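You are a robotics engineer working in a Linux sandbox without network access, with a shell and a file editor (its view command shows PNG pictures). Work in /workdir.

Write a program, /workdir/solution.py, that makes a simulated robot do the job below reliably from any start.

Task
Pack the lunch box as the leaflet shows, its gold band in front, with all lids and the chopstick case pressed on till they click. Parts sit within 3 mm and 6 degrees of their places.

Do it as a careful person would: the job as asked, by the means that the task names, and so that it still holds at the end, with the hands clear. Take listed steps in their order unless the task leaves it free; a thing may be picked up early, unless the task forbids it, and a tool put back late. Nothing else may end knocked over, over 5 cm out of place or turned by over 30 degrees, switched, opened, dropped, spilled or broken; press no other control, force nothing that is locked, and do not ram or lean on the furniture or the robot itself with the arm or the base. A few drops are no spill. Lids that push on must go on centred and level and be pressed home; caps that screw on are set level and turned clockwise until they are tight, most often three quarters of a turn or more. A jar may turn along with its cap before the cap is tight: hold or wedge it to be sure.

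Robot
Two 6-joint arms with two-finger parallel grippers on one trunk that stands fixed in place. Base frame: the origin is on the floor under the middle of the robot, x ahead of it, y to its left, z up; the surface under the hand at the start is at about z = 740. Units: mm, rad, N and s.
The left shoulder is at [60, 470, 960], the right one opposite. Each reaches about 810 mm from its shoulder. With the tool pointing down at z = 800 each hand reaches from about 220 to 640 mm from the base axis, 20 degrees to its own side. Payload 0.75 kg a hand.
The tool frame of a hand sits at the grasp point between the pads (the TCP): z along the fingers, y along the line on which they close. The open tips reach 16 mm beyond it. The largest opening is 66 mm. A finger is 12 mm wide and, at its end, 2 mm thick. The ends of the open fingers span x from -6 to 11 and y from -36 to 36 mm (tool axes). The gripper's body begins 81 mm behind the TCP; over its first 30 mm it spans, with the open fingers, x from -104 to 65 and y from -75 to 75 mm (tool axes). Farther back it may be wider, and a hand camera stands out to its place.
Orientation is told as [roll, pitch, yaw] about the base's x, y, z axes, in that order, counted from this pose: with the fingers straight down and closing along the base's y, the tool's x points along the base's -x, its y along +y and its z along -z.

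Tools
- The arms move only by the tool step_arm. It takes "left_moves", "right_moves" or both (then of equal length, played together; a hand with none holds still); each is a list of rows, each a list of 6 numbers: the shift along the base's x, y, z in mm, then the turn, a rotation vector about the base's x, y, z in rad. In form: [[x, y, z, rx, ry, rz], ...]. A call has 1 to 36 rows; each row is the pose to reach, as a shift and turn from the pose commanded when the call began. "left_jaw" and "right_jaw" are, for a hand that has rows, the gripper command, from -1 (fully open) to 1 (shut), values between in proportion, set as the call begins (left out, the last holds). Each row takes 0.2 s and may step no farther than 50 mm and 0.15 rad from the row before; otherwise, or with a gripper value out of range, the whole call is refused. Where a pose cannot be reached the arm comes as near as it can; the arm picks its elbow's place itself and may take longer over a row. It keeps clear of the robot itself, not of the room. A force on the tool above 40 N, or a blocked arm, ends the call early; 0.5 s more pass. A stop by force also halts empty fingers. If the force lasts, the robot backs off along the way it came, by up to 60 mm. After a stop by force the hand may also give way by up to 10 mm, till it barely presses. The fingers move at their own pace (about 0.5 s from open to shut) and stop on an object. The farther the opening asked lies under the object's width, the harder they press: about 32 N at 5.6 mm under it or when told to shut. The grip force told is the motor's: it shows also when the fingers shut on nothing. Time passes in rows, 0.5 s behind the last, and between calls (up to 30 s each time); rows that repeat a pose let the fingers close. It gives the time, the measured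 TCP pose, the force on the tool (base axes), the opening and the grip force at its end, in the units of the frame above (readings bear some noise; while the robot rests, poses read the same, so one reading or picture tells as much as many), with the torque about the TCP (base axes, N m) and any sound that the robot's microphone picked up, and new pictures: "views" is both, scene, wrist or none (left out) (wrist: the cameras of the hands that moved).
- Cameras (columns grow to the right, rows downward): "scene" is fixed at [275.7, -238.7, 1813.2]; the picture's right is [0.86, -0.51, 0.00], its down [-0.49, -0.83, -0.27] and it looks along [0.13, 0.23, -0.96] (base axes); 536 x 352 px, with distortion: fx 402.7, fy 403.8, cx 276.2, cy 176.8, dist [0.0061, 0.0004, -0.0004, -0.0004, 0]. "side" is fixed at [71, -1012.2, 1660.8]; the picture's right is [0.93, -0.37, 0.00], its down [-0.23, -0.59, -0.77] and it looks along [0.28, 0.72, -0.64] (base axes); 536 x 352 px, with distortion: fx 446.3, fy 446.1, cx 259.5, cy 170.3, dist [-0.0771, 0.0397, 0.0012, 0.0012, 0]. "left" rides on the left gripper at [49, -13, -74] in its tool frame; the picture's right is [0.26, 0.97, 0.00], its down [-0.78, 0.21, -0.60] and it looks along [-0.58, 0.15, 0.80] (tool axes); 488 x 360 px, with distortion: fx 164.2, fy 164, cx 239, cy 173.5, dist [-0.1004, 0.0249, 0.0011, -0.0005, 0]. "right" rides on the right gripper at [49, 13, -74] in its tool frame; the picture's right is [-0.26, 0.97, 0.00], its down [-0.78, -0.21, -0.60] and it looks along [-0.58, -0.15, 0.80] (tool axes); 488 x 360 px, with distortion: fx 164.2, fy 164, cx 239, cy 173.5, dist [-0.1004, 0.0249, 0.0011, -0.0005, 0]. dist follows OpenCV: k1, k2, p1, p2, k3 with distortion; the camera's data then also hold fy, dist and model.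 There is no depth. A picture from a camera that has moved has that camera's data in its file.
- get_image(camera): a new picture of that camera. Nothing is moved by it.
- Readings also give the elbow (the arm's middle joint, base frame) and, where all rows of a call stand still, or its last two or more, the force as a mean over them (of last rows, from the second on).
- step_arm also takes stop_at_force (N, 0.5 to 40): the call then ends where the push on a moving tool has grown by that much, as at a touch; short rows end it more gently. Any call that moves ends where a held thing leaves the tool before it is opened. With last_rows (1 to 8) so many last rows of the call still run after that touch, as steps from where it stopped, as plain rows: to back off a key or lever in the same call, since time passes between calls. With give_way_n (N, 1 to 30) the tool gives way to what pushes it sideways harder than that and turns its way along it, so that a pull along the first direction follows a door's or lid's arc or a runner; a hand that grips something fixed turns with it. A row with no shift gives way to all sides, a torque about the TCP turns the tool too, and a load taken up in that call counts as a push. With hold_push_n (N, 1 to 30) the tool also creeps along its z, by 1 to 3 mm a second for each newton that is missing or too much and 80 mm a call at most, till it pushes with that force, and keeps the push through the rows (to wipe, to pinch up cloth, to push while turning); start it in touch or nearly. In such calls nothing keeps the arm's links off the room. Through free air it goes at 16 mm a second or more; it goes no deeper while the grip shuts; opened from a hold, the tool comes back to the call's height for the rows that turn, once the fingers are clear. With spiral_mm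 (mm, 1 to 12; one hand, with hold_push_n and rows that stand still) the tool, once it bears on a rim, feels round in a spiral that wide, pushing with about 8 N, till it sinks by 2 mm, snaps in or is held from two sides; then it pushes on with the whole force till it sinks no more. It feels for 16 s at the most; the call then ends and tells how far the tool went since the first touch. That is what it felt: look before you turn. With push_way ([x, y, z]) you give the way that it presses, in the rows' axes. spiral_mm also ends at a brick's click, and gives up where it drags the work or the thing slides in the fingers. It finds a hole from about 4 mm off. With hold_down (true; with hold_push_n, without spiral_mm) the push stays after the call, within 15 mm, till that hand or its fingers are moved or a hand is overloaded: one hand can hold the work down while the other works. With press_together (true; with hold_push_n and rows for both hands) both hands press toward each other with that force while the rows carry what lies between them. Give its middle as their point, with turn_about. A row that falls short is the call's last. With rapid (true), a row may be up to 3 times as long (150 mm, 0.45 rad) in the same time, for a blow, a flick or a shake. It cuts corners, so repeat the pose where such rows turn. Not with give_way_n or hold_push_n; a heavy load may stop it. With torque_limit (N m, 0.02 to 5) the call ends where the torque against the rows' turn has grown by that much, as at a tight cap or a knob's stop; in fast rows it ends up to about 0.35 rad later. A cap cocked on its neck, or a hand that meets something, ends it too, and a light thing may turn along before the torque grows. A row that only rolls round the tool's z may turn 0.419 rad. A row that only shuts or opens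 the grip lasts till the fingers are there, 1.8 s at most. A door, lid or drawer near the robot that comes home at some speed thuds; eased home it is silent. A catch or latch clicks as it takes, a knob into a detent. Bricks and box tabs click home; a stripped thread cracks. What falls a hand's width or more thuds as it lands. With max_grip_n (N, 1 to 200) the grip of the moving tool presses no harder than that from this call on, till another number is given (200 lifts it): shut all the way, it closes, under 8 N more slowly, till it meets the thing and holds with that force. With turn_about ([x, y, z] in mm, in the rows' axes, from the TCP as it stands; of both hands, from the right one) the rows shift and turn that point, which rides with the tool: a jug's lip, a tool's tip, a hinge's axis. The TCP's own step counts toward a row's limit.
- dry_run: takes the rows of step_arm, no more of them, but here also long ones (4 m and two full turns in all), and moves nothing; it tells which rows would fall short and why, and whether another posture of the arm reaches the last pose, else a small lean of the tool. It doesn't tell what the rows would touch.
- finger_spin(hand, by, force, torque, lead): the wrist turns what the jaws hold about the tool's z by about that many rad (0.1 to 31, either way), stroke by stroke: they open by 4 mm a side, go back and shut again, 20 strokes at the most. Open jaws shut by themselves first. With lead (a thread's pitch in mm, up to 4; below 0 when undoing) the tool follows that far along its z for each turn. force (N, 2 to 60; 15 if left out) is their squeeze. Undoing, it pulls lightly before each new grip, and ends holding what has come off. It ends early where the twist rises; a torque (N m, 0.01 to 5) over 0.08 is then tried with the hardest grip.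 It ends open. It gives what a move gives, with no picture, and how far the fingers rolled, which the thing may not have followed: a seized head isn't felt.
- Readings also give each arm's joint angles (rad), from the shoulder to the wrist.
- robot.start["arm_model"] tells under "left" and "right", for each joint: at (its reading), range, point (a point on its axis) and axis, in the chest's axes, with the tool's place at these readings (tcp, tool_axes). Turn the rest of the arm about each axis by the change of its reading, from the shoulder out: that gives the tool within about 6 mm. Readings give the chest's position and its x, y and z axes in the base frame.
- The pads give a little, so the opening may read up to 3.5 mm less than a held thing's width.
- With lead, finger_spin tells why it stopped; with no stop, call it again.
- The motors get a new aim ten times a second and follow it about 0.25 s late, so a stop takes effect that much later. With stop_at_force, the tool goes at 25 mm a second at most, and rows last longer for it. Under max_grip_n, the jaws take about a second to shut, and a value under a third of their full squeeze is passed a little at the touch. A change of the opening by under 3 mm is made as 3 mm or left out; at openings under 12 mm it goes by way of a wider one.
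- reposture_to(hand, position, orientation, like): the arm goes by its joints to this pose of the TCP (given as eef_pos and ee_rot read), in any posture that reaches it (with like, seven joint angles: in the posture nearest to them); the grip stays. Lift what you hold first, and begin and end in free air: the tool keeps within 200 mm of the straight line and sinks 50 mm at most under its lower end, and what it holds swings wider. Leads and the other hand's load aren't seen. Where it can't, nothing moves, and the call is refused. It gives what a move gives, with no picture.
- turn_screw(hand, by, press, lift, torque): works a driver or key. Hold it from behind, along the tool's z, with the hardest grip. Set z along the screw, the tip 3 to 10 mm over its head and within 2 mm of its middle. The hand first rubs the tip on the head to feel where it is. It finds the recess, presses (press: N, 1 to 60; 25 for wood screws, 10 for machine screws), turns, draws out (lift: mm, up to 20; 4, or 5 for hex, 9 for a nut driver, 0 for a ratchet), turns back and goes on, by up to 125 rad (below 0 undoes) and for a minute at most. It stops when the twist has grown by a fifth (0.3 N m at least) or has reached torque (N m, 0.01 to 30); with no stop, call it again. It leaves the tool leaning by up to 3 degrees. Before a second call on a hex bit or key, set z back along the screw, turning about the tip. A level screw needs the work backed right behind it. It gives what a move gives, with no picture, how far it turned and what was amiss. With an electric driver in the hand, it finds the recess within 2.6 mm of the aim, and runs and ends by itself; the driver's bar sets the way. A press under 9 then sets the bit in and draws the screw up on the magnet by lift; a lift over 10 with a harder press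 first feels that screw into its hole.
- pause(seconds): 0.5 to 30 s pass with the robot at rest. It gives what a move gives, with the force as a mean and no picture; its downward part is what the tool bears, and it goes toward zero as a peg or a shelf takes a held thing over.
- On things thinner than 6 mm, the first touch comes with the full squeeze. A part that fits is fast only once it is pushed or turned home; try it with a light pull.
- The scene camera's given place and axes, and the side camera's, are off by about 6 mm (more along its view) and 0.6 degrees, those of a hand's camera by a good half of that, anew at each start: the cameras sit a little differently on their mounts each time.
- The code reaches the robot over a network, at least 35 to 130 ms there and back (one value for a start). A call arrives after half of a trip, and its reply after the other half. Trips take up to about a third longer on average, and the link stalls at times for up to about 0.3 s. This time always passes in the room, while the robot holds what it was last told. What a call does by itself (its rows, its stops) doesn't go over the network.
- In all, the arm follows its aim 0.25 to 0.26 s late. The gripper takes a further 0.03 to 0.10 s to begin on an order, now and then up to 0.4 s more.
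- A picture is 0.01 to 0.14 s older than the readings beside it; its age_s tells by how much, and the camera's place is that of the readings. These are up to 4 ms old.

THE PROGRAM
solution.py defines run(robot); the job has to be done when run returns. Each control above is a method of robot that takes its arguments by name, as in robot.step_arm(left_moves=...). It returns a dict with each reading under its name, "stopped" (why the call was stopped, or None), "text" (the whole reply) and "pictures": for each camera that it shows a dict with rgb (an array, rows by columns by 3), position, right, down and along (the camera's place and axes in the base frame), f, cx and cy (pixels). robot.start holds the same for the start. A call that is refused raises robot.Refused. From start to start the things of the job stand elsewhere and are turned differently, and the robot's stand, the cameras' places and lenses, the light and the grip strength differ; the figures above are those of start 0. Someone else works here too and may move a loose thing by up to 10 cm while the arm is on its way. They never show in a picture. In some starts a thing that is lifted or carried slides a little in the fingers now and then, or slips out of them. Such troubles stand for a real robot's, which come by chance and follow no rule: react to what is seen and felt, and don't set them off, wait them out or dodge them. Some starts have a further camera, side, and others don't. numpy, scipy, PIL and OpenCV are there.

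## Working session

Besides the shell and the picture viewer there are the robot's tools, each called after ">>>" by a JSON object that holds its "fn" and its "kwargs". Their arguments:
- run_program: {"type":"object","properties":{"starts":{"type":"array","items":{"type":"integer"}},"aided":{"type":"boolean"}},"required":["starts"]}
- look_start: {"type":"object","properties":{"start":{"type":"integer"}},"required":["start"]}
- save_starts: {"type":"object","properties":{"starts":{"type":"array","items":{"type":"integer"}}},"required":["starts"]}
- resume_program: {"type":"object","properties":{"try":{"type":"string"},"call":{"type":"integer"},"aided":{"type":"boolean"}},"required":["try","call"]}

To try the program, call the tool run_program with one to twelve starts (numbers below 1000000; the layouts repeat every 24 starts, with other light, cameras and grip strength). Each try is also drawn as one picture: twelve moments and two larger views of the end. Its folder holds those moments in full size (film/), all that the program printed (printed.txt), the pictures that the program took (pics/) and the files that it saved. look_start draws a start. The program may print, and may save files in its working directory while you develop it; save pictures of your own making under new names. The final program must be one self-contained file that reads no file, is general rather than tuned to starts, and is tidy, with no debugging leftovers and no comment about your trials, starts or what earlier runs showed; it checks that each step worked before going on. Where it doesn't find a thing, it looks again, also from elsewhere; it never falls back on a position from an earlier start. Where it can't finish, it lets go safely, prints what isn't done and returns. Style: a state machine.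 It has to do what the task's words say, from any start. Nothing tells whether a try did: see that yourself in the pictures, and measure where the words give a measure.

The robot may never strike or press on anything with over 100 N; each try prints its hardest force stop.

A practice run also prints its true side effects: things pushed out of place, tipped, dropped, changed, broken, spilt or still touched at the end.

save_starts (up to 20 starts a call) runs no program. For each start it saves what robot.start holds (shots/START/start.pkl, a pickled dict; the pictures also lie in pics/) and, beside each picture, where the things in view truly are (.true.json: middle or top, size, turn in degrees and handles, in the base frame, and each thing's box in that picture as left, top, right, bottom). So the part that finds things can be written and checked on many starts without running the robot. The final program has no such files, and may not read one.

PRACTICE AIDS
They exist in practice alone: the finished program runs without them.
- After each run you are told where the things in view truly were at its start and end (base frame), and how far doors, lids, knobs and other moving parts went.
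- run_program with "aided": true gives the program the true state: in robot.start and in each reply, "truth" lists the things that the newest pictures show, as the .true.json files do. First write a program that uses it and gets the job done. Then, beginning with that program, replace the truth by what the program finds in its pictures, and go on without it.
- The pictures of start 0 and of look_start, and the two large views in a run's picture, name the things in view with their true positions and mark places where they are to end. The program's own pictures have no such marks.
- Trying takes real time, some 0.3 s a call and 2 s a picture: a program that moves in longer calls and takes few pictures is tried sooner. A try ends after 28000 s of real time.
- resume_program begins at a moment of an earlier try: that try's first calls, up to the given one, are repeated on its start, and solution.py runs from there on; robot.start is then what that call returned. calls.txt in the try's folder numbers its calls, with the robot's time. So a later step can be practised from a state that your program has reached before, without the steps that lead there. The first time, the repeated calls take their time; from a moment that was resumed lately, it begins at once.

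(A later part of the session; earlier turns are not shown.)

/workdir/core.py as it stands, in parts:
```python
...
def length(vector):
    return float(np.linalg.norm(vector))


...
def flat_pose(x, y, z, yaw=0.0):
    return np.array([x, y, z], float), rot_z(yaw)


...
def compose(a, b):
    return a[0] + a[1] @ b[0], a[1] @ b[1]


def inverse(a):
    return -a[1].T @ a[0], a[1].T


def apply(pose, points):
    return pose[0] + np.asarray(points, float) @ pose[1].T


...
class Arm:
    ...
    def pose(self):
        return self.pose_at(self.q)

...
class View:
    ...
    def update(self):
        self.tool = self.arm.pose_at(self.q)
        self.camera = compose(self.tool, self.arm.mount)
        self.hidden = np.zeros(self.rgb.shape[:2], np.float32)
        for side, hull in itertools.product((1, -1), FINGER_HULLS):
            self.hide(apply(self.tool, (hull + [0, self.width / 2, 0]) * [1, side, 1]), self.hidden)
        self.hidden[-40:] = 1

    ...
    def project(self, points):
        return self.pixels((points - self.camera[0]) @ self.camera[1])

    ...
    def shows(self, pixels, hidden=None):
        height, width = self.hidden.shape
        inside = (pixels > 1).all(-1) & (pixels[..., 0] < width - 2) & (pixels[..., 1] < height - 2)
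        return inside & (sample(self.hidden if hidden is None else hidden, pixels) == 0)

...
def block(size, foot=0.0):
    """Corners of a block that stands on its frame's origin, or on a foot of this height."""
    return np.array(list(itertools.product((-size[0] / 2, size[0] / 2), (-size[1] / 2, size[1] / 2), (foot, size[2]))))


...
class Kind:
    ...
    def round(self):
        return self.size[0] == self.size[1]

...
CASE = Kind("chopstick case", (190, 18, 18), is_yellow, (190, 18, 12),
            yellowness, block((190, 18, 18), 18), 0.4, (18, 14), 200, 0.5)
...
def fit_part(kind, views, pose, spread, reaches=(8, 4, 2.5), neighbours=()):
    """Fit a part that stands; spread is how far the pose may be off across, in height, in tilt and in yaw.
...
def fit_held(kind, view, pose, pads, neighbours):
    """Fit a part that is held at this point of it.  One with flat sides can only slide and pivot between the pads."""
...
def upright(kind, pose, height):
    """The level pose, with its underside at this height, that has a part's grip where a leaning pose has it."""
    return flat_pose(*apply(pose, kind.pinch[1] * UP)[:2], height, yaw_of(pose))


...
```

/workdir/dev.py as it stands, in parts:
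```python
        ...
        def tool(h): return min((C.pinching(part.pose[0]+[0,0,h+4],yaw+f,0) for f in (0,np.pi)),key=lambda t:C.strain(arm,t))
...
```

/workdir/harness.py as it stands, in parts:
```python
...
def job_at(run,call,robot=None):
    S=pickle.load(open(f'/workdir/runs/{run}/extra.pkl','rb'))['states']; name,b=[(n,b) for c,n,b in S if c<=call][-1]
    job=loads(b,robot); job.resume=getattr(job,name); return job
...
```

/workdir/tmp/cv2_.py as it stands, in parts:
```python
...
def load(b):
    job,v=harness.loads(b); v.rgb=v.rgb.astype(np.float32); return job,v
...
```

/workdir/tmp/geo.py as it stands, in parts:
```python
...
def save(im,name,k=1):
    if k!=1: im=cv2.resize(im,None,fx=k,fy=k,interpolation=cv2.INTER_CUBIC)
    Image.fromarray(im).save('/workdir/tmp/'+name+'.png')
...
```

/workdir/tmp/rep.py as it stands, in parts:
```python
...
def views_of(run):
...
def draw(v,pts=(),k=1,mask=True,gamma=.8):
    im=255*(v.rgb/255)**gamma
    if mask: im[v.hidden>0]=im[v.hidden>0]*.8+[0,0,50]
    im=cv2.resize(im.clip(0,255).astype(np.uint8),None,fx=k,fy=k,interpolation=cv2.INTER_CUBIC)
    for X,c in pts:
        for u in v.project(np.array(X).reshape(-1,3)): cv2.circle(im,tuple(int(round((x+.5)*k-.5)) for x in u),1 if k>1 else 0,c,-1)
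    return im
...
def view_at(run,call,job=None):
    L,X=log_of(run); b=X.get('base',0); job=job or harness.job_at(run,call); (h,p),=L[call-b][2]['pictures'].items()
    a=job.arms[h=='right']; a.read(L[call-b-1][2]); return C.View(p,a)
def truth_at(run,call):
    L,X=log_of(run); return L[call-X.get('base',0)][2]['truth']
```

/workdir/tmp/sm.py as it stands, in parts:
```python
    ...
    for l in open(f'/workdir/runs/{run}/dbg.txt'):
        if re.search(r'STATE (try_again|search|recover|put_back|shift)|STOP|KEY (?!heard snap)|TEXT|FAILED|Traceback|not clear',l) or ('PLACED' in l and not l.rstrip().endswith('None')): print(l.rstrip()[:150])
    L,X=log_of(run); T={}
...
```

>>> {"fn": "run_program", "kwargs": {"starts": [14,16,19,20], "aided": true}}

```text
start 14: the program ran to its end; ended at 1912 s after 1160 calls; force stops 1, the hardest at 40 N; side effects: none; picture: runs/032_start14/film.png
truly, at the start (base frame, mm): lunch box middle [436.0, 22.0, 767.0], turned -86.0 degrees; long divider middle [538.0, 286.0, 767.0], turned -86.0 degrees; short divider middle [490.0, 283.0, 767.0], turned -86.0 degrees; small croquette middle [316.0, 353.0, 757.0], turned -98.0 degrees; small croquette middle [395.0, 341.0, 757.0], turned -98.0 degrees; chicken bite middle [307.0, 284.0, 760.0], turned -98.0 degrees; chicken bite middle [386.0, 272.0, 760.0], turned -98.0 degrees; rice roll slice middle [297.0, 218.0, 755.0], turned -98.0 degrees; rice roll slice middle [376.0, 206.0, 755.0], turned -98.0 degrees; kimchi cup middle [288.0, 125.0, 754.0], turned 90.0 degrees; kimchi cup middle [224.0, 97.0, 754.0], turned -167.0 degrees; cup lid middle [274.0, 20.0, 745.0], turned -71.0 degrees; cup lid middle [287.0, -108.0, 745.0], turned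 94.0 degrees; lunch box lid middle [545.0, -258.0, 757.0], turned -94.0 degrees; chopstick case middle [412.0, -278.0, 749.0], turned -94.0 degrees; divider holder middle [514.0, 285.0, 747.0], turned -86.0 degrees
truly, at the end (base frame, mm): lunch box middle [299.0, 27.0, 767.0], turned -90.0 degrees; long divider middle [299.0, 27.0, 767.0], turned -90.0 degrees; short divider middle [299.0, 27.0, 767.0], turned 0.0 degrees; small croquette middle [340.0, 109.0, 757.0], turned -90.0 degrees; small croquette middle [340.0, 57.0, 757.0], turned -89.0 degrees; chicken bite middle [342.0, -54.0, 760.0], turned -91.0 degrees; chicken bite middle [341.0, -2.0, 760.0], turned -88.0 degrees; rice roll slice middle [256.0, 109.0, 755.0], turned -90.0 degrees; rice roll slice middle [256.0, 57.0, 755.0], turned -90.0 degrees; kimchi cup middle [257.0, -54.0, 758.0], turned 105.0 degrees; kimchi cup middle [256.0, -3.0, 758.0], turned -77.0 degrees; cup lid middle [256.0, -3.0, 771.0], turned 19.0 degrees; cup lid middle [257.0, -54.0, 771.0], turned -176.0 degrees; lunch box lid middle [299.0, 27.0, 804.0], turned -90.0 degrees; chopstick case middle [298.0, 22.0, 824.0], turned -90.0 degrees; pizza box left lid wing middle [312.0, -527.0, 741.0], turned to 0.0 degrees (shut 90.0, open 0.0)
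truly, parts that move: pizza box left lid wing turns from 90 (shut) to 0 (open) degrees: 0 at the start, 0 to 0 on the way, 0 at the end; pizza box lid flap turns from 90 (shut) to 0 (open) degrees: 0 at the start, 0 to 0 on the way, 0 at the end
Giving up: the chopstick case is not found again.
Not done: the chopstick case is not packed.

start 16: the program ran to its end; ended at 1736 s after 1078 calls; force stops 0; side effects: none; picture: runs/032_start16/film.png
truly, at the start (base frame, mm): lunch box middle [430.0, -135.0, 767.0], turned -93.0 degrees; long divider middle [530.0, 159.0, 767.0], turned -81.0 degrees; short divider middle [482.0, 151.0, 767.0], turned -81.0 degrees; small croquette middle [267.0, 224.0, 757.0], turned -86.0 degrees; small croquette middle [347.0, 230.0, 757.0], turned -86.0 degrees; chicken bite middle [272.0, 156.0, 760.0], turned -86.0 degrees; chicken bite middle [352.0, 161.0, 760.0], turned -86.0 degrees; rice roll slice middle [277.0, 89.0, 755.0], turned -86.0 degrees; rice roll slice middle [357.0, 94.0, 755.0], turned -86.0 degrees; kimchi cup middle [595.0, -75.0, 754.0], turned 36.0 degrees; kimchi cup middle [278.0, -391.0, 754.0], turned -142.0 degrees; cup lid middle [272.0, -161.0, 745.0], turned -99.0 degrees; cup lid middle [253.0, -266.0, 745.0], turned -109.0 degrees; lunch box lid middle [487.0, -415.0, 757.0], turned -100.0 degrees; chopstick case middle [341.0, -423.0, 749.0], turned -88.0 degrees; steel food tray middle [312.0, 159.0, 745.0], turned -86.0 degrees
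truly, at the end (base frame, mm): lunch box middle [293.0, -82.0, 767.0], turned -90.0 degrees; long divider middle [292.0, -82.0, 767.0], turned -90.0 degrees; short divider middle [293.0, -83.0, 767.0], turned 0.0 degrees; small croquette middle [336.0, -1.0, 757.0], turned -91.0 degrees; small croquette middle [336.0, -52.0, 757.0], turned -91.0 degrees; chicken bite middle [336.0, -113.0, 760.0], turned -91.0 degrees; chicken bite middle [335.0, -163.0, 760.0], turned -90.0 degrees; rice roll slice middle [251.0, -1.0, 755.0], turned -92.0 degrees; rice roll slice middle [252.0, -52.0, 755.0], turned -91.0 degrees; kimchi cup middle [250.0, -113.0, 758.0], turned 98.0 degrees; kimchi cup middle [251.0, -163.0, 758.0], turned -66.0 degrees; cup lid middle [250.0, -112.0, 772.0], turned -10.0 degrees; cup lid middle [251.0, -163.0, 771.0], turned -28.0 degrees; lunch box lid middle [293.0, -82.0, 804.0], turned -90.0 degrees; chopstick case middle [293.0, -82.0, 824.0], turned -91.0 degrees; pizza box lid flap middle [408.0, -579.0, 741.0], turned to 0.0 degrees (shut 90.0, open 0.0)
truly, parts that move: pizza box lid flap turns from 90 (shut) to 0 (open) degrees: 0 at the start, 0 to 0 on the way, 0 at the end

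start 19: the program ran to its end; ended at 271 s after 131 calls; force stops 0; side effects: none; picture: runs/032_start19/film.png
truly, at the start (base frame, mm): lunch box middle [561.0, -90.0, 767.0], turned -97.0 degrees; long divider middle [650.0, 206.0, 767.0], turned -91.0 degrees; short divider middle [602.0, 207.0, 767.0], turned -91.0 degrees; small croquette middle [419.0, 282.0, 757.0], turned -95.0 degrees; small croquette middle [498.0, 275.0, 757.0], turned -95.0 degrees; chicken bite middle [413.0, 214.0, 760.0], turned -95.0 degrees; chicken bite middle [493.0, 206.0, 760.0], turned -95.0 degrees; rice roll slice middle [407.0, 147.0, 755.0], turned -95.0 degrees; rice roll slice middle [487.0, 140.0, 755.0], turned -95.0 degrees; kimchi cup middle [399.0, -25.0, 754.0], turned 51.0 degrees; kimchi cup middle [327.0, 19.0, 754.0], turned 75.0 degrees; cup lid middle [371.0, -119.0, 745.0], turned -133.0 degrees; cup lid middle [417.0, -226.0, 745.0], turned -96.0 degrees; lunch box lid middle [556.0, -368.0, 757.0], turned -89.0 degrees; chopstick case middle [418.0, -373.0, 749.0], turned -101.0 degrees; steel food tray middle [453.0, 211.0, 745.0], turned -95.0 degrees
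truly, at the end (base frame, mm): lunch box middle [561.0, -90.0, 767.0], turned -97.0 degrees; long divider middle [650.0, 206.0, 767.0], turned -91.0 degrees; short divider middle [602.0, 207.0, 767.0], turned -91.0 degrees; small croquette middle [419.0, 282.0, 757.0], turned -95.0 degrees; small croquette middle [498.0, 275.0, 757.0], turned -95.0 degrees; chicken bite middle [413.0, 214.0, 760.0], turned -95.0 degrees; chicken bite middle [493.0, 206.0, 760.0], turned -95.0 degrees; rice roll slice middle [407.0, 147.0, 755.0], turned -95.0 degrees; rice roll slice middle [487.0, 140.0, 755.0], turned -95.0 degrees; kimchi cup middle [399.0, -25.0, 754.0], turned 51.0 degrees; kimchi cup middle [327.0, 19.0, 754.0], turned 75.0 degrees; cup lid middle [371.0, -119.0, 745.0], turned -133.0 degrees; cup lid middle [417.0, -226.0, 745.0], turned -96.0 degrees; lunch box lid middle [556.0, -368.0, 757.0], turned -89.0 degrees; chopstick case middle [418.0, -373.0, 749.0], turned -101.0 degrees; steel food tray middle [453.0, 211.0, 745.0], turned -95.0 degrees
truly, parts that move: pizza box left lid wing turns from 90 (shut) to 0 (open) degrees: 0 at the start, 0 to 0 on the way, 0 at the end; pizza box lid flap turns from 90 (shut) to 0 (open) degrees: 0 at the start, 0 to 0 on the way, 0 at the end
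Giving up: not all parts are found.
Not done: the long divider is not packed.
Not done: the short divider is not packed.
Not done: the croquette is not packed.
Not done: the croquette is not packed.
Not done: the chicken bite is not packed.
Not done: the chicken bite is not packed.
Not done: the rice roll is not packed.
Not done: the rice roll is not packed.
Not done: the kimchi cup is not packed.
Not done: the kimchi cup is not packed.
Not done: the cup lid is not packed.
Not done: the cup lid is not packed.
Not done: the box lid is not packed.
Not done: the chopstick case is not packed.

start 20: the program ran to its end; ended at 1684 s after 1019 calls; force stops 0; side effects: none; picture: runs/032_start20/film.png
truly, at the start (base frame, mm): lunch box middle [453.0, -66.0, 767.0], turned -92.0 degrees; long divider middle [523.0, 199.0, 767.0], turned -88.0 degrees; short divider middle [476.0, 197.0, 767.0], turned -88.0 degrees; small croquette middle [299.0, 271.0, 757.0], turned -92.0 degrees; small croquette middle [379.0, 268.0, 757.0], turned -92.0 degrees; chicken bite middle [297.0, 202.0, 760.0], turned -92.0 degrees; chicken bite middle [377.0, 199.0, 760.0], turned -92.0 degrees; rice roll slice middle [295.0, 135.0, 755.0], turned -92.0 degrees; rice roll slice middle [375.0, 132.0, 755.0], turned -92.0 degrees; kimchi cup middle [280.0, 9.0, 754.0], turned 1.0 degrees; kimchi cup middle [311.0, -68.0, 754.0], turned -64.0 degrees; cup lid middle [285.0, -157.0, 745.0], turned -97.0 degrees; cup lid middle [316.0, -226.0, 745.0], turned 4.0 degrees; lunch box lid middle [478.0, -358.0, 757.0], turned -79.0 degrees; chopstick case middle [298.0, -377.0, 749.0], turned -113.0 degrees; steel food tray middle [337.0, 202.0, 745.0], turned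 -92.0 degrees
truly, at the end (base frame, mm): lunch box middle [299.0, -30.0, 767.0], turned -90.0 degrees; long divider middle [299.0, -30.0, 767.0], turned -90.0 degrees; short divider middle [299.0, -31.0, 767.0], turned 0.0 degrees; small croquette middle [340.0, -1.0, 757.0], turned -89.0 degrees; small croquette middle [339.0, 51.0, 757.0], turned -89.0 degrees; chicken bite middle [342.0, -112.0, 760.0], turned -90.0 degrees; chicken bite middle [342.0, -61.0, 760.0], turned -87.0 degrees; rice roll slice middle [255.0, 51.0, 755.0], turned -89.0 degrees; rice roll slice middle [256.0, 0.0, 755.0], turned -90.0 degrees; kimchi cup middle [256.0, -111.0, 758.0], turned 77.0 degrees; kimchi cup middle [255.0, -62.0, 758.0], turned -5.0 degrees; cup lid middle [255.0, -62.0, 771.0], turned -8.0 degrees; cup lid middle [256.0, -111.0, 771.0], turned 79.0 degrees; lunch box lid middle [299.0, -30.0, 804.0], turned -90.0 degrees; chopstick case middle [299.0, -30.0, 824.0], turned -90.0 degrees; pizza box lid flap middle [408.0, -529.0, 741.0], turned to 0.0 degrees (shut 90.0, open 0.0)
truly, parts that move: pizza box lid flap turns from 90 (shut) to 0 (open) degrees: 0 at the start, 0 to 0 on the way, 0 at the end
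```

```bash
cd /workdir/tmp && python sm.py 032_start14 032_start16 032_start19 032_start20
```

```text
== 032_start14
[112 218s] STATE search_part kimchi cup
[909 1505s] STATE shift cup lid
[1010 1655s] STATE search_goal chopstick case
[1087 1752s] STOPPED stopped in row 2 (right hand): the force on the tool passed its limit at 40 N (the readings are from after the stop); the command
[1087 1752s] KEY stops so far 1, the hardest at 40 N
[1087 1752s] STATE recover chopstick case
[1088 1754s] KEY stops so far 1, the hardest at 40 N
[1089 1756s] KEY stops so far 1, the hardest at 40 N
[1090 1756s] KEY stops so far 1, the hardest at 40 N
[1091 1761s] KEY stops so far 1, the hardest at 40 N
[1092 1764s] KEY stops so far 1, the hardest at 40 N
[1093 1765s] KEY stops so far 1, the hardest at 40 N
[1094 1765s] STATE search_part chopstick case
[1095 1767s] KEY stops so far 1, the hardest at 40 N
[1096 1768s] KEY stops so far 1, the hardest at 40 N
[1098 1773s] KEY stops so far 1, the hardest at 40 N
[1099 1774s] KEY stops so far 1, the hardest at 40 N
[1101 1780s] KEY stops so far 1, the hardest at 40 N
[1102 1781s] KEY stops so far 1, the hardest at 40 N
[1104 1786s] KEY stops so far 1, the hardest at 40 N
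[1105 1787s] KEY stops so far 1, the hardest at 40 N
[1107 1791s] KEY stops so far 1, the hardest at 40 N
[1108 1792s] KEY stops so far 1, the hardest at 40 N
[1110 1800s] KEY stops so far 1, the hardest at 40 N
[1111 1800s] KEY stops so far 1, the hardest at 40 N
[1113 1806s] KEY stops so far 1, the hardest at 40 N
[1114 1807s] KEY stops so far 1, the hardest at 40 N
[1116 1812s] KEY stops so far 1, the hardest at 40 N
[1117 1813s] KEY stops so far 1, the hardest at 40 N
[1119 1819s] KEY stops so far 1, the hardest at 40 N
[1120 1820s] KEY stops so far 1, the hardest at 40 N
[1122 1826s] KEY stops so far 1, the hardest at 40 N
[1123 1827s] KEY stops so far 1, the hardest at 40 N
[1125 1832s] KEY stops so far 1, the hardest at 40 N
[1126 1833s] KEY stops so far 1, the hardest at 40 N
[1128 1840s] KEY stops so far 1, the hardest at 40 N
[1129 1842s] KEY stops so far 1, the hardest at 40 N
[1131 1848s] KEY stops so far 1, the hardest at 40 N
[1132 1851s] KEY stops so far 1, the hardest at 40 N
[1133 1852s] KEY stops so far 1, the hardest at 40 N
[1135 1857s] KEY stops so far 1, the hardest at 40 N
[1136 1858s] KEY stops so far 1, the hardest at 40 N
[1138 1865s] KEY stops so far 1, the hardest at 40 N
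[1139 1866s] KEY stops so far 1, the hardest at 40 N
[1141 1870s] KEY stops so far 1, the hardest at 40 N
[1142 1871s] KEY stops so far 1, the hardest at 40 N
[1144 1876s] KEY stops so far 1, the hardest at 40 N
[1145 1877s] KEY stops so far 1, the hardest at 40 N
[1147 1883s] KEY stops so far 1, the hardest at 40 N
[1148 1884s] KEY stops so far 1, the hardest at 40 N
[1150 1890s] KEY stops so far 1, the hardest at 40 N
[1151 1891s] KEY stops so far 1, the hardest at 40 N
[1153 1896s] KEY stops so far 1, the hardest at 40 N
[1154 1897s] KEY stops so far 1, the hardest at 40 N
[1156 1904s] KEY stops so far 1, the hardest at 40 N
[1157 1905s] KEY stops so far 1, the hardest at 40 N
[1158 1905s] FAILED the chopstick case is not found again
[1159 1908s] KEY stops so far 1, the hardest at 40 N
[1160 1912s] KEY stops so far 1, the hardest at 40 N
chick 0.9/-1 | chick 1.5/2 | chops 5.1/0 | croqu 1.3/0 | croqu 1.3/1 | cup 0.6z26 | cup 0.9z26 | divid 334.6/4 | kimch 0.6z4 | kimch 0.9z4 | long 0.0/0 | lunch 0.0/0 | rice 0.9/0 | rice 0.9/0 | short 0.0/0
== 032_start16
[166 325s] STATE search_part cup lid
[396 691s] PLACED croquette [ 1.8 -0.3  0. ] 0.3 False is 1.8 mm and 0 degrees off its place
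[407 713s] STATE shift croquette
[466 803s] PLACED croquette [-2.8 -0.8  0. ] 2.0 False is 2.9 mm and 2 degrees off its place
[476 820s] STATE shift croquette
[564 958s] PLACED chicken bite [-1.4 -0.8  0. ] 0.8 False is 1.6 mm and 1 degrees off its place
[574 976s] STATE shift chicken bite
[790 1327s] PLACED kimchi cup [-1.5  0.1  0. ] 0.3 False is 1.5 mm and 0 degrees off its place
[800 1344s] STATE shift kimchi cup
chick 0.6/0 | chick 0.9/-1 | chops 0.0/-1 | croqu 0.9/-1 | croqu 0.9/-1 | cup 0.6z26 | cup 0.9z27 | kimch 0.6z4 | kimch 0.9z4 | long 1.0/0 | lunch 0.0/0 | rice 0.6/-2 | rice 1.3/-1 | short 1.0/0
== 032_start19
[129 256s] FAILED not all parts are found
chick 348.0/2 | chick 387.1/2 | chops 317.1/-4 | croqu 311.2/2 | croqu 354.1/2 | cup 110.1z0 | cup 144.4z0 | divid 303.1/6 | kimch 147.2z0 | kimch 231.2z0 | long 309.1/6 | lunch 278.0/8 | rice 150.0/2 | rice 194.1/2 | short 299.8/6
== 032_start20
[495 860s] PLACED chicken bite [3.4 1.  0. ] 0.5 False is 3.5 mm and 1 degrees off its place
[508 884s] STATE shift chicken bite
[794 1351s] PLACED cup lid [-1.9  1.3  0. ] 0.1 True is 2.3 mm and 0 degrees off its place
[805 1370s] STATE shift cup lid
chick 0.9/0 | chick 0.9/3 | chops 0.0/0 | croqu 2.0/1 | croqu 2.3/1 | cup 0.9z26 | cup 2.3z26 | kimch 0.9z4 | kimch 2.3z4 | long 0.0/0 | lunch 0.0/0 | rice 0.9/0 | rice 1.8/1 | short 1.0/0
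```

```bash
cd /workdir && sed -i 's/KEY (?!heard snap)/KEY (?!heard snap|stops so far)/' tmp/sm.py && grep -v "stops so far" runs/032_start14/dbg.txt | awk -F'[][ ]' '$2>=985 && $2<=1102' | grep -v "fits" | cut -c1-130; grep cand runs/032_start19/dbg.txt | cut -c1-100 | head -40
```

```text
[988 1619s] STATE inspect box lid
[990 1620s] part box lid right [-0.4  0.1  0.3 -0.6] 1.0 71
[990 1620s] PLACED box lid [0. 0. 0.] 180.0 True None
[990 1620s] STATE next_step box lid
[990 1620s] STATE approach chopstick case
[990 1620s]   short False 324.313294891911 0.07520674768937008
[990 1620s] plan right 1.3 [ 0.  0. 14.] 0.0 True
[993 1625s] part chopstick case right [ 2.4  1.4 -0.6 -0.3] 0.95 155
[996 1630s] part chopstick case right [-0.2 -1.7 -0.8 -0.1] 1.0 143
[996 1630s] STATE take chopstick case
[999 1633s] part chopstick case right [ 0.4  1.2 -1.6  0.1] 0.99 125
[1004 1643s]   nudge [0.8 0.1 0.3] 1.0 4.3
[1005 1645s] gripped 16.9 32.0 [-1.1  0.2  0.6  0.1  0.1 -0.3]
[1007 1649s] STATE carry chopstick case
[1010 1655s] held [ 2.4 -0.  -3.3  0.  -0.5  0.2] (0.98, 92) 16.9
[1010 1655s] part box lid right [-5.5  0.1  0.  -0.1] 0.09 2
[1010 1655s] STATE search_goal chopstick case
[1014 1664s] cand box lid 0.77 [294.6  27.2 786. ] 0.72 43
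[1014 1664s] STATE carry chopstick case
[1018 1674s] held [ 1.3 -0.  -0.3  0.   0.4 -0. ] (0.97, 92) 16.9
[1018 1674s] part box lid right [-4.   1.6  0.  -0.3] 0.22 5
[1022 1679s] held [ 0.7 -0.  -0.1  0.   0.4 -0.1] (0.96, 90) 16.9
[1022 1679s] part box lid right [0. 0. 0. 0.] 0.0 0
[1025 1686s] over [ 0.4 -0.6  1.2 -0.  -0.4  0. ]
[1025 1686s] STATE set_on chopstick case
[1026 1687s]   nudge [-0.3  0.1 -0. ] 11.7 3.8
[1027 1688s]   sink 1.5 [-0.2  0.1 -0.4] [0.7, 1.8, 2.7] 16.9
[1028 1689s]   sink 3.0 [-0.9 -0.6 -4.2] [-2.1, -5.0, 2.1] 16.9
[1029 1690s]   sink 4.5 [-1.1 -0.6 -5.4] [-2.9, -5.0, 2.7] 16.9
[1030 1691s]   sink 6.0 [-1.  -0.7 -6.6] [-1.8, -3.1, 3.1] 16.9
[1031 1692s]   sink 7.5 [-1.1 -0.2 -8.3] [-1.9, -1.8, 2.3] 16.9
[1032 1693s]   sink 9.0 [-0.7  0.3 -9.4] [1.4, 1.8, 3.3] 16.9
[1033 1694s]   sink 10.5 [ -0.6   0.3 -10.3] [1.7, 2.1, 3.1] 16.9
[1034 1695s]   sink 12.0 [ -0.8   0.6 -11.4] [-0.5, 1.3, 2.5] 16.9
[1035 1696s]   sink 13.5 [ -0.8   0.2 -12.7] [1.0, 0.9, 3.3] 16.9
[1035 1696s] down [-0.2  0.1 -1.7 -0.4 -0.2  0.2] 3.3
[1036 1697s]   sink 1.5 [-0.6  0.1 -0.8] [2.5, 4.0, 7.7] 16.9
[1036 1697s] pressed [-0.1 -0.2 -3.3 -0.4 -0.2 -0. ] 7.7
[1037 1698s] STATE release chopstick case
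[1041 1704s] STATE press chopstick case
[1043 1706s] part chopstick case right [-0.5 -5.  -1.4 -0.1] 0.98 124
[1047 1713s]   nudge [ 0.9 -0.5 -0.1] 7.7 3.6
[1048 1714s]   nudge [ 0.7 -0.3 -0.1] 6.8 2.8
[1049 1715s]   sink 1.5 [-1.2  0.9  0. ] [0.8, 1.2, 3.3] 0.0
[1050 1716s]   sink 3.0 [-1.3  0.8 -2.1] [0.9, 1.4, 3.4] 0.0
[1051 1717s]   sink 4.5 [-1.3  0.8 -3.3] [1.1, 1.9, 3.3] 0.0
[1052 1718s]   sink 6.0 [-1.5  0.7 -4.7] [1.3, 1.6, 2.9] 0.0
[1053 1719s]   sink 7.5 [-1.6  0.4 -5.8] [1.4, 3.0, 6.0] 0.0
[1054 1720s]   sink 9.0 [-1.5  0.4 -5.9] [-2.1, -4.7, 6.6] 0.0
[1055 1721s]   sink 10.5 [-1.5  0.5 -5.9] [1.7, 4.1, 11.5] 0.0
[1055 1721s] contact [-0.9  0.1  0.1] 11.5
[1056 1722s]   sink 1.5 [-1.1  1.1  4.6] [-2.8, -6.8, 5.2] 0.0
[1057 1723s]   sink 3.0 [-1.1  1.   4.6] [-1.6, -3.2, 8.4] 0.0
[1058 1724s]   sink 4.5 [-1.1  1.   4.6] [-1.7, -2.2, 9.4] 0.0
[1059 1725s]   sink 6.0 [-1.1  1.   4.5] [-3.3, -7.1, 9.2] 0.0
[1060 1726s]   sink 7.5 [-1.   1.   4.5] [0.1, -0.9, 12.3] 0.0
[1061 1727s]   sink 9.0 [-1.   1.   4.5] [-2.5, -6.7, 12.5] 0.0
[1062 1728s]   sink 10.5 [-0.9  1.1  4.5] [0.1, 0.1, 17.6] 0.0
[1063 1729s]   sink 12.0 [-0.9  1.2  4.4] [1.9, 4.2, 18.9] 0.0
[1064 1730s]   sink 13.5 [-0.9  1.2  4.4] [1.8, 3.2, 20.2] 0.0
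[1065 1731s]   sink 14.5 [-0.8  1.2  4.4] [3.4, 4.7, 20.4] 0.0
[1066 1732s]   sink 15.5 [-0.8  1.2  4.4] [-5.3, -10.3, 18.6] 0.0
[1067 1733s]   sink 17.0 [-0.8  1.3  4.4] [1.0, -0.2, 21.5] 0.0
[1068 1734s]   sink 18.0 [-0.8  1.3  4.4] [-0.4, -0.3, 22.3] 0.0
[1069 1735s]   sink 19.0 [-0.7  1.3  4.4] [2.8, 6.3, 23.6] 0.0
[1070 1736s]   sink 20.0 [-0.7  1.3  4.4] [-4.2, -10.8, 20.4] 0.0
[1071 1737s]   sink 21.0 [-0.7  1.4  4.4] [-1.7, -4.7, 24.1] 0.0
[1072 1738s]   sink 22.0 [-0.6  1.5  4.3] [2.4, 4.7, 27.2] 0.0
[1073 1739s]   sink 23.0 [-0.6  1.5  4.3] [2.6, 4.1, 27.8] 0.0
[1074 1740s]   sink 24.0 [-0.6  1.5  4.3] [2.3, 2.7, 28.7] 0.0
[1075 1741s]   sink 25.0 [-0.6  1.5  4.4] [-3.7, -7.5, 23.6] 0.0
[1076 1742s]   sink 26.0 [-0.6  1.5  4.4] [-2.5, -6.3, 25.9] 0.0
[1077 1743s]   sink 27.0 [-0.7  1.5  4.4] [-3.3, -8.0, 24.5] 0.0
[1078 1744s]   sink 28.0 [-0.7  1.5  4.3] [4.4, 6.7, 28.8] 0.0
[1079 1744s]   sink 29.0 [-0.7  1.4  4.3] [-0.3, -3.5, 26.5] 0.0
[1080 1746s]   sink 30.0 [-0.7  1.4  4.3] [1.2, -1.2, 28.6] 0.0
[1081 1746s]   sink 31.0 [-0.7  1.4  4.3] [3.3, 4.1, 29.0] 0.0
[1082 1748s]   sink 32.0 [-0.7  1.3  4.3] [2.0, 3.1, 30.0] 0.0
[1083 1748s]   sink 33.0 [-0.7  1.3  4.3] [5.4, 8.3, 33.0] 0.0
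[1084 1749s]   sink 34.0 [-0.7  1.2  4.3] [0.2, -0.7, 30.4] 0.0
[1085 1750s]   sink 35.0 [-0.7  1.2  4.3] [0.8, 0.0, 31.6] 0.0
[1086 1751s]   sink 36.0 [-0.7  1.2  4.3] [1.1, 1.6, 32.9] 0.0
[1087 1752s] STOPPED stopped in row 2 (right hand): the force on the tool passed its limit at 40 N (the readings are from after th
[1087 1752s] STATE recover chopstick case
[1094 1765s] cand box lid 0.6 [190.2  35.8 786. ] 0.61 19
[1094 1765s] STATE search_part chopstick case
[1097 1768s] cand chopstick case 0.81 [299.7 -30.3 740. ] 0.23 32
[1097 1768s] cand chopstick case 0.7 [296.3  90.1 740. ] 0.44 58
[1100 1774s] cand chopstick case 0.82 [300.  -29.4 740. ] 0.22 67
[1100 1774s] cand chopstick case 0.67 [296.7  93.1 740. ] 0.4 117
[89 166s] cand long divider 0.77 [650.2 211.8 744.2] 0.53 192
[89 166s] cand long divider 0.65 [603.1 184.4 744. ] 0.51 251
[89 166s] cand short divider 0.79 [603.3 212.5 744.1] 0.66 258
[89 166s] cand croquette 0.94 [498.  280.6 743.9] 1.0 168
[89 166s] cand croquette 0.94 [418.7 285.2 743.9] 0.98 163
[89 166s] cand chicken bite 0.93 [413.1 216.4 743.9] 1.0 165
[89 166s] cand chicken bite 0.92 [493.4 211.9 744. ] 0.91 122
[89 166s] cand rice roll 0.56 [409.8 151.5 744.1] 0.64 69
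[89 166s] cand rice roll 0.54 [489.3 144.5 744.1] 0.72 109
[89 166s] cand kimchi cup 0.92 [400.9 -20.6 740. ] 0.7 91
[89 166s] cand kimchi cup 0.91 [329.1  23.6 740. ] 0.56 70
[89 166s] cand cup lid 0.95 [ 420.9 -220.6  740. ] 0.98 91
[89 166s] cand cup lid 0.95 [ 374.5 -114.1  739.9] 0.97 96
[89 166s] cand box lid 0.87 [ 560.8 -363.3  739.9] 0.92 188
[89 166s] cand chopstick case 0.9 [ 422.5 -369.1  738.1] 0.8 334
[109 208s] cand long divider 0.77 [648.3 211.4 744.1] 0.66 343
[109 208s] cand short divider 0.77 [600.2 212.1 744.1] 0.68 270
[109 208s] cand croquette 0.94 [417.5 287.  743.9] 1.0 168
[109 208s] cand croquette 0.94 [497.3 281.1 744. ] 1.0 170
[109 208s] cand chicken bite 0.93 [492.2 212.4 744. ] 0.89 119
[109 208s] cand chicken bite 0.93 [411.6 218.1 744. ] 1.0 134
[109 208s] cand rice roll 0.6 [ 749.5 -636.7  744. ] 0.29 23
[109 208s] cand rice roll 0.52 [407.9 149.1 744.1] 0.79 106
[109 208s] cand rice roll 0.6 [ 749.5 -636.7  744. ] 0.29 23
[109 208s] cand rice roll 0.52 [489.3 144.4 744. ] 0.52 63
[109 208s] cand rice roll 0.51 [775.3 129.9 744. ] 0.33 43
[109 208s] cand rice roll 0.44 [665.5 552.2 744.1] 0.13 16
[109 208s] cand rice roll 0.43 [743.5 -55.9 744. ] 0.24 33
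[109 208s] cand rice roll 0.42 [763.2  40.8 744. ] 0.14 15
[109 208s] cand rice roll 0.39 [ 723.4 -154.5  744. ] 0.17 20
[109 208s] cand rice roll 0.37 [ 706.4 -245.5  744. ] 0.27 37
[109 208s] cand kimchi cup 0.92 [400.9 -20.6 740. ] 0.7 91
[109 208s] cand kimchi cup 0.9 [329.2  23.6 740.1] 0.39 48
[109 208s] cand cup lid 0.95 [ 420.9 -220.6  740. ] 0.98 91
[109 208s] cand cup lid 0.95 [ 374.1 -114.2  739.9] 0.99 96
[109 208s] cand box lid 0.83 [ 560.8 -362.9  739.9] 0.95 185
[109 208s] cand chopstick case 0.9 [ 422.8 -369.1  738.4] 0.95 344
[129 256s] cand long divider 0.78 [648.4 211.5 743.9] 0.98 519
[129 256s] cand short divider 0.78 [600.1 211.9 744. ] 0.97 397
[129 256s] cand croquette 0.95 [497.3 281.1 744. ] 1.0 171
```

```bash
cd /workdir && grep cand runs/032_start19/dbg.txt | cut -c1-100 | tail -n +41; cd tmp; cat > q.py <<'P'
from rep import *
run='032_start14'
ims=[]
for call in (990,1010,1014,1018,1043,1094):
    job=harness.job_at(run,call); v=view_at(run,call,job); lid=job.scene.lid
    im=draw(v,[(C.apply(lid.pose,lid.kind.corners),(0,255,0))],mask=False); ims.append(im)
    print(call,lid.pose[0],[ (t['name'],t['centre']) for t in truth_at(run,call) if 'lunch box lid' in t['name'] or 'chop' in t['name']], v.tool[0])
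save(np.vstack([np.hstack(ims[:3]),np.hstack(ims[3:])]),'a')
P
python q.py
```

```text
[129 256s] cand croquette 0.95 [417.7 287.5 744. ] 0.96 162
[129 256s] cand chicken bite 0.93 [491.8 212.1 744. ] 1.0 165
[129 256s] cand chicken bite 0.93 [412.2 218.2 744. ] 1.0 135
[129 256s] cand rice roll 0.69 [ 750.  -652.3  744. ] 0.36 39
[129 256s] cand rice roll 0.51 [774.8 130.9 744. ] 0.35 46
[129 256s] cand rice roll 0.5 [489.3 144.5 744. ] 0.63 64
[129 256s] cand rice roll 0.69 [ 750.  -652.3  744. ] 0.36 39
[129 256s] cand rice roll 0.51 [774.8 130.9 744. ] 0.35 46
[129 256s] cand rice roll 0.48 [407.4 148.5 744.1] 1.0 150
[129 256s] cand kimchi cup 0.92 [400.9 -20.6 740. ] 0.71 92
[129 256s] cand kimchi cup 0.9 [328.1  19.6 740. ] 0.36 53
[129 256s] cand cup lid 0.95 [ 420.9 -220.6  740. ] 0.98 91
[129 256s] cand cup lid 0.95 [ 374.3 -114.4  740. ] 1.0 97
[129 256s] cand box lid 0.84 [ 560.7 -362.7  739.9] 0.94 178
[129 256s] cand chopstick case 0.9 [ 423.7 -369.5  739.9] 0.97 363
990 [294.9  26.8 786. ] [('lunch box lid', [299.0, 27.0, 804.0]), ('chopstick case', [412.0, -278.0, 749.0])] [293.5  28.9 834.9]
1010 [294.9  26.8 786. ] [('lunch box lid', [299.0, 27.0, 804.0]), ('chopstick case', [294.0, 26.0, 872.0])] [290.6  29.5 889.1]
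1014 [294.9  26.8 786. ] [('lunch box lid', [299.0, 27.0, 804.0]), ('chopstick case', [268.0, -400.0, 992.0])] [312.8  17.6 928.3]
1018 [294.9  26.8 786. ] [('lunch box lid', [299.0, 27.0, 804.0]), ('chopstick case', [298.0, 22.0, 876.0])] [294.4  25.1 892.7]
1043 [294.9  26.8 786. ] [('lunch box lid', [299.0, 27.0, 804.0]), ('chopstick case', [298.0, 22.0, 824.0])] [293.3  24.7 863.9]
1094 [190.2  35.8 786. ] [('lunch box lid', [299.0, 27.0, 804.0]), ('chopstick case', [298.0, 22.0, 824.0])] [312.   17.5 929.3]
```

View /workdir/tmp/a.png

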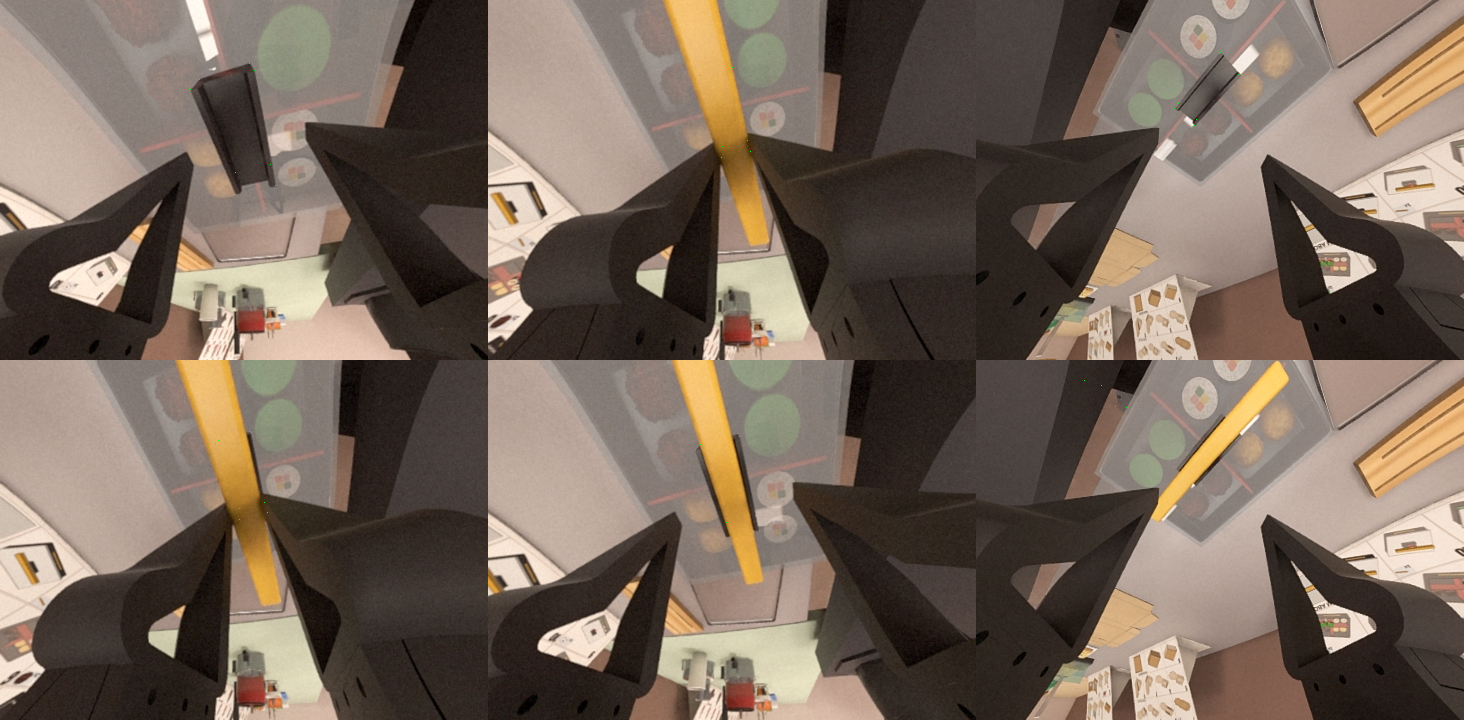

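```bash
cd /workdir/tmp; cat > q2.py <<'P'
from rep import *
L,A,V=views_of('032_start19')
V=V[3:]
for v in V: v.update()
pose=C.flat_pose(329,23.6,740); kind=C.CUP
near=sorted((v for v in V if v.shows(v.project(C.apply(pose,kind.corners))).mean()>.4),key=lambda v:C.length((v.camera[0]-pose[0])*[1,1,.5]))[:8]
ims=[]
for v in near:
    f=C.fit_part(kind,[v],pose,(8,.3,1e-3,.1),(10,6,4,2.5))
    print(v.i,v.arm.side,np.round(v.camera[0]-pose[0]),f.pose[0],round(f.support,2),f.count)
    u=v.project(pose[0]+[0,0,28]).astype(int); im=draw(v,[(C.apply(f.pose,kind.corners)[::3],(0,255,0))],k=4)
    im=np.pad(im,((200,200),(200,200),(0,0))); ims.append(im[u[1]*4+110:u[1]*4+290,u[0]*4+110:u[0]*4+290])
save(np.hstack(ims),'a')
P
python q2.py
```

```text
73 left [-45.  81. 337.] [328.2  19.2 740. ] 0.39 19
113 left [-45.  83. 337.] [327.8  19.5 740. ] 0.33 16
93 left [-48.  83. 337.] [334.5  32.3 740. ] 0.16 8
17 left [140. -32. 286.] [329.2  23.7 740. ] 1.0 26
38 left [ 89. -55. 377.] [328.2  22.9 740. ] 0.76 37
32 left [152.  79. 336.] [328.4  22.1 740. ] 0.93 27
123 right [ -47. -177.  337.] [330.1  23.1 740. ] 0.87 41
103 right [ -46. -179.  337.] [329.4  24.3 740. ] 0.78 36
```

View /workdir/tmp/a.png

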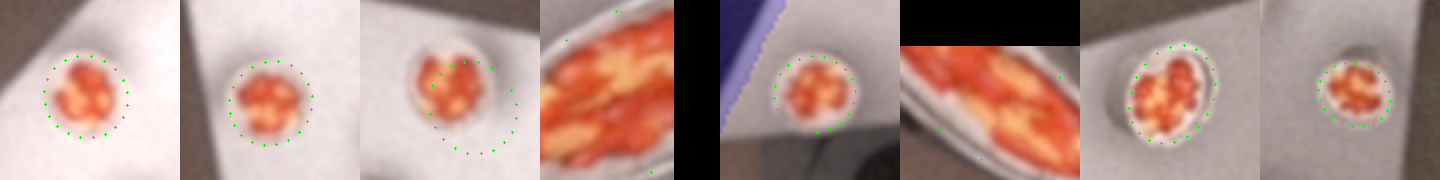

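```bash
cd /workdir/tmp; cat > mkcase.py <<'P'
from rep import *
import glob,os,re
D=[]
for d in sorted(glob.glob('/workdir/runs/0[2-9]*_start*')):
    run=os.path.basename(d)
    if int(run[:3])<22 or not os.path.exists(d+'/dbg.txt'): continue
    rows=[];state=None
    for l in open(d+'/dbg.txt'):
        m=re.match(r'\[(\d+) \d+s\] (.*)',l)
        if not m: continue
        c,t=int(m[1]),m[2]
        if t.startswith('STATE'): state=t.split()[1]; isc='chopstick' in t
        elif state and isc and (t.startswith('part chopstick') or t.startswith('held')): rows.append((c,state))
    if not rows: continue
    try:
        for c,state in rows:
            job=harness.job_at(run,c); v=view_at(run,c,job); T={t['name']:t for t in truth_at(run,c)}
            v.rgb=v.rgb.astype(np.uint8); v.arm.robot=None; v.arm.reply=None
            D.append(dict(run=run,call=c,state=state,view=v,T=T,pose=job.scene.parts[-1].pose,lid=job.scene.lid.pose,grip=job.plan.grip))
    except Exception as e: print(run,e)
pickle.dump(D,open('case.pkl','wb')); print(len(D),sorted({d['run'] for d in D}))
P
python mkcase.py; cat > q.py <<'P'
from rep import *
from dataclasses import replace
import itertools
D=pickle.load(open('case.pkl','rb'))
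def rounded(size,r,foot=0):
    dirs=np.array([[np.cos(a)*np.cos(e),np.sin(a)*np.cos(e),np.sin(e)] for a in np.radians(np.arange(0,360,22.5)) for e in np.radians([0,22.5,45,67.5,90])])
    c=C.block((size[0]-2*r,size[1]-2*r,size[2]-r),size[2]-r)
    return np.unique(np.round((c[:,None]+r*dirs).reshape(-1,3),3),axis=0)
for d in D: d['view'].rgb=d['view'].rgb.astype(np.float32)
for r in (0,1,2,3,4):
    K=replace(C.CASE,corners=rounded(C.CASE.size,r))
    R=[]
    for run,g in itertools.groupby(D,key=lambda d:d['run']):
        g=list(g)
        if [d['state'] for d in g[:4]]!=['approach','approach','take','carry']: continue
        p=g[0]['pose']; row=[]
        for k in range(3): p=C.upright(K,C.fit_part(K,[g[0]['view']],p,(4,.5,.003,.04)).pose,740)
        for d in g[1:3]:
            v=d['view']; q=p
            for k in range(2): q=C.upright(K,C.fit_part(K,[v],q,(3,.01,.003,.03)).pose,740)
            z=p
            for k in range(3): z=C.fit_part(K,[v],z,(3,5,.003,.03)).pose
            s=np.sign(p[1][:,0]@v.tool[1][:,0]); row+=[s*C.apply(C.inverse(p),q[0])[0],z[0][2]-740]
        R.append(row)
    R=np.array(R); print(r,len(R),R.mean(0),R.std(0))
P
python q.py
```

```text
143 ['022_start7', '023_start17', '024_start18', '024_start5', '024_start6', '025_start1', '025_start2', '027_start1', '028_start4', '031_start13', '031_start15', '032_start14', '032_start16', '032_start20']
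0 13 [ 2.2 -7.   2.8 -5.7] [1.  1.9 1.1 1. ]
1 13 [ 1.7 -6.   2.1 -4.6] [0.7 1.9 0.9 1. ]
2 13 [ 1.  -4.8  1.3 -3.7] [0.7 1.7 0.8 1. ]
3 13 [ 0.5 -3.9  0.6 -2.7] [0.6 1.7 0.7 0.9]
4 13 [-0.1 -2.7 -0.2 -1.7] [0.5 1.6 0.7 0.9]
```

```bash
cd /workdir/tmp; cat > q.py <<'P'
from rep import *
from dataclasses import replace
import itertools
D=pickle.load(open('case.pkl','rb'))
def rounded(size,r,foot=0):
    dirs=np.array([[np.cos(a)*np.cos(e),np.sin(a)*np.cos(e),np.sin(e)] for a in np.radians(np.arange(0,360,22.5)) for e in np.radians([0,22.5,45,67.5,90])])
    c=C.block((size[0]-2*r,size[1]-2*r,size[2]-r),size[2]-r)
    return np.unique(np.round((c[:,None]+r*dirs).reshape(-1,3),3),axis=0)
for d in D: d['view'].rgb=d['view'].rgb.astype(np.float32)
for r,w in ((0,18),(4,18),(4,17.6),(4,17.2),(3,17.4)):
    K=replace(C.CASE,corners=rounded((190,w,18),r))
    R=[]
    for run,g in itertools.groupby(D,key=lambda d:d['run']):
        g=list(g)
        if [d['state'] for d in g[:5]]!=['approach','approach','take','carry','carry']: continue
        row=[]; grip=g[3]['grip']
        for d in g[3:5]:
            v=d['view']; e=C.compose(v.tool,C.inverse(grip))
            f=C.fit_held(K,v,e,C.apply(grip,C.PAD),()); grip=C.compose(C.inverse(f.pose),v.tool)
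            T=d['T']; tr=np.array(T['chopstick case']['centre'])-[0,0,9]+np.r_[d['lid'][0][:2]-T['lunch box lid']['centre'][:2],0]
            s=np.sign(e[1][:,0]@v.tool[1][:,0]); o=C.apply(C.inverse(f.pose),tr); row+=[-s*o[0],-o[2]]
        R.append(row)
    R=np.array(R); print(r,w,len(R),R.mean(0),R.std(0))
    if w==17.6: print(R[:,2].round(1))
P
python q.py
```

```text
0 18 13 [ 0.3 -2.2  0.2 -1.9] [2.  1.4 2.1 1.4]
4 18 13 [1.  0.8 1.2 1.3] [1.8 1.2 1.8 1.2]
4 17.6 13 [1.7 2.  2.3 2.7] [1.5 1.1 1.4 1.2]
[ 4.3  2.6  0.1  2.6  2.2  3.1  1.6  2.7  4.6  1.4 -0.5  3.1  2.7]
4 17.2 13 [2.5 3.  3.5 4. ] [1.5 0.8 1.2 0.9]
3 17.4 13 [2.1 1.8 2.7 2.6] [1.5 1.  1.4 1.1]
```

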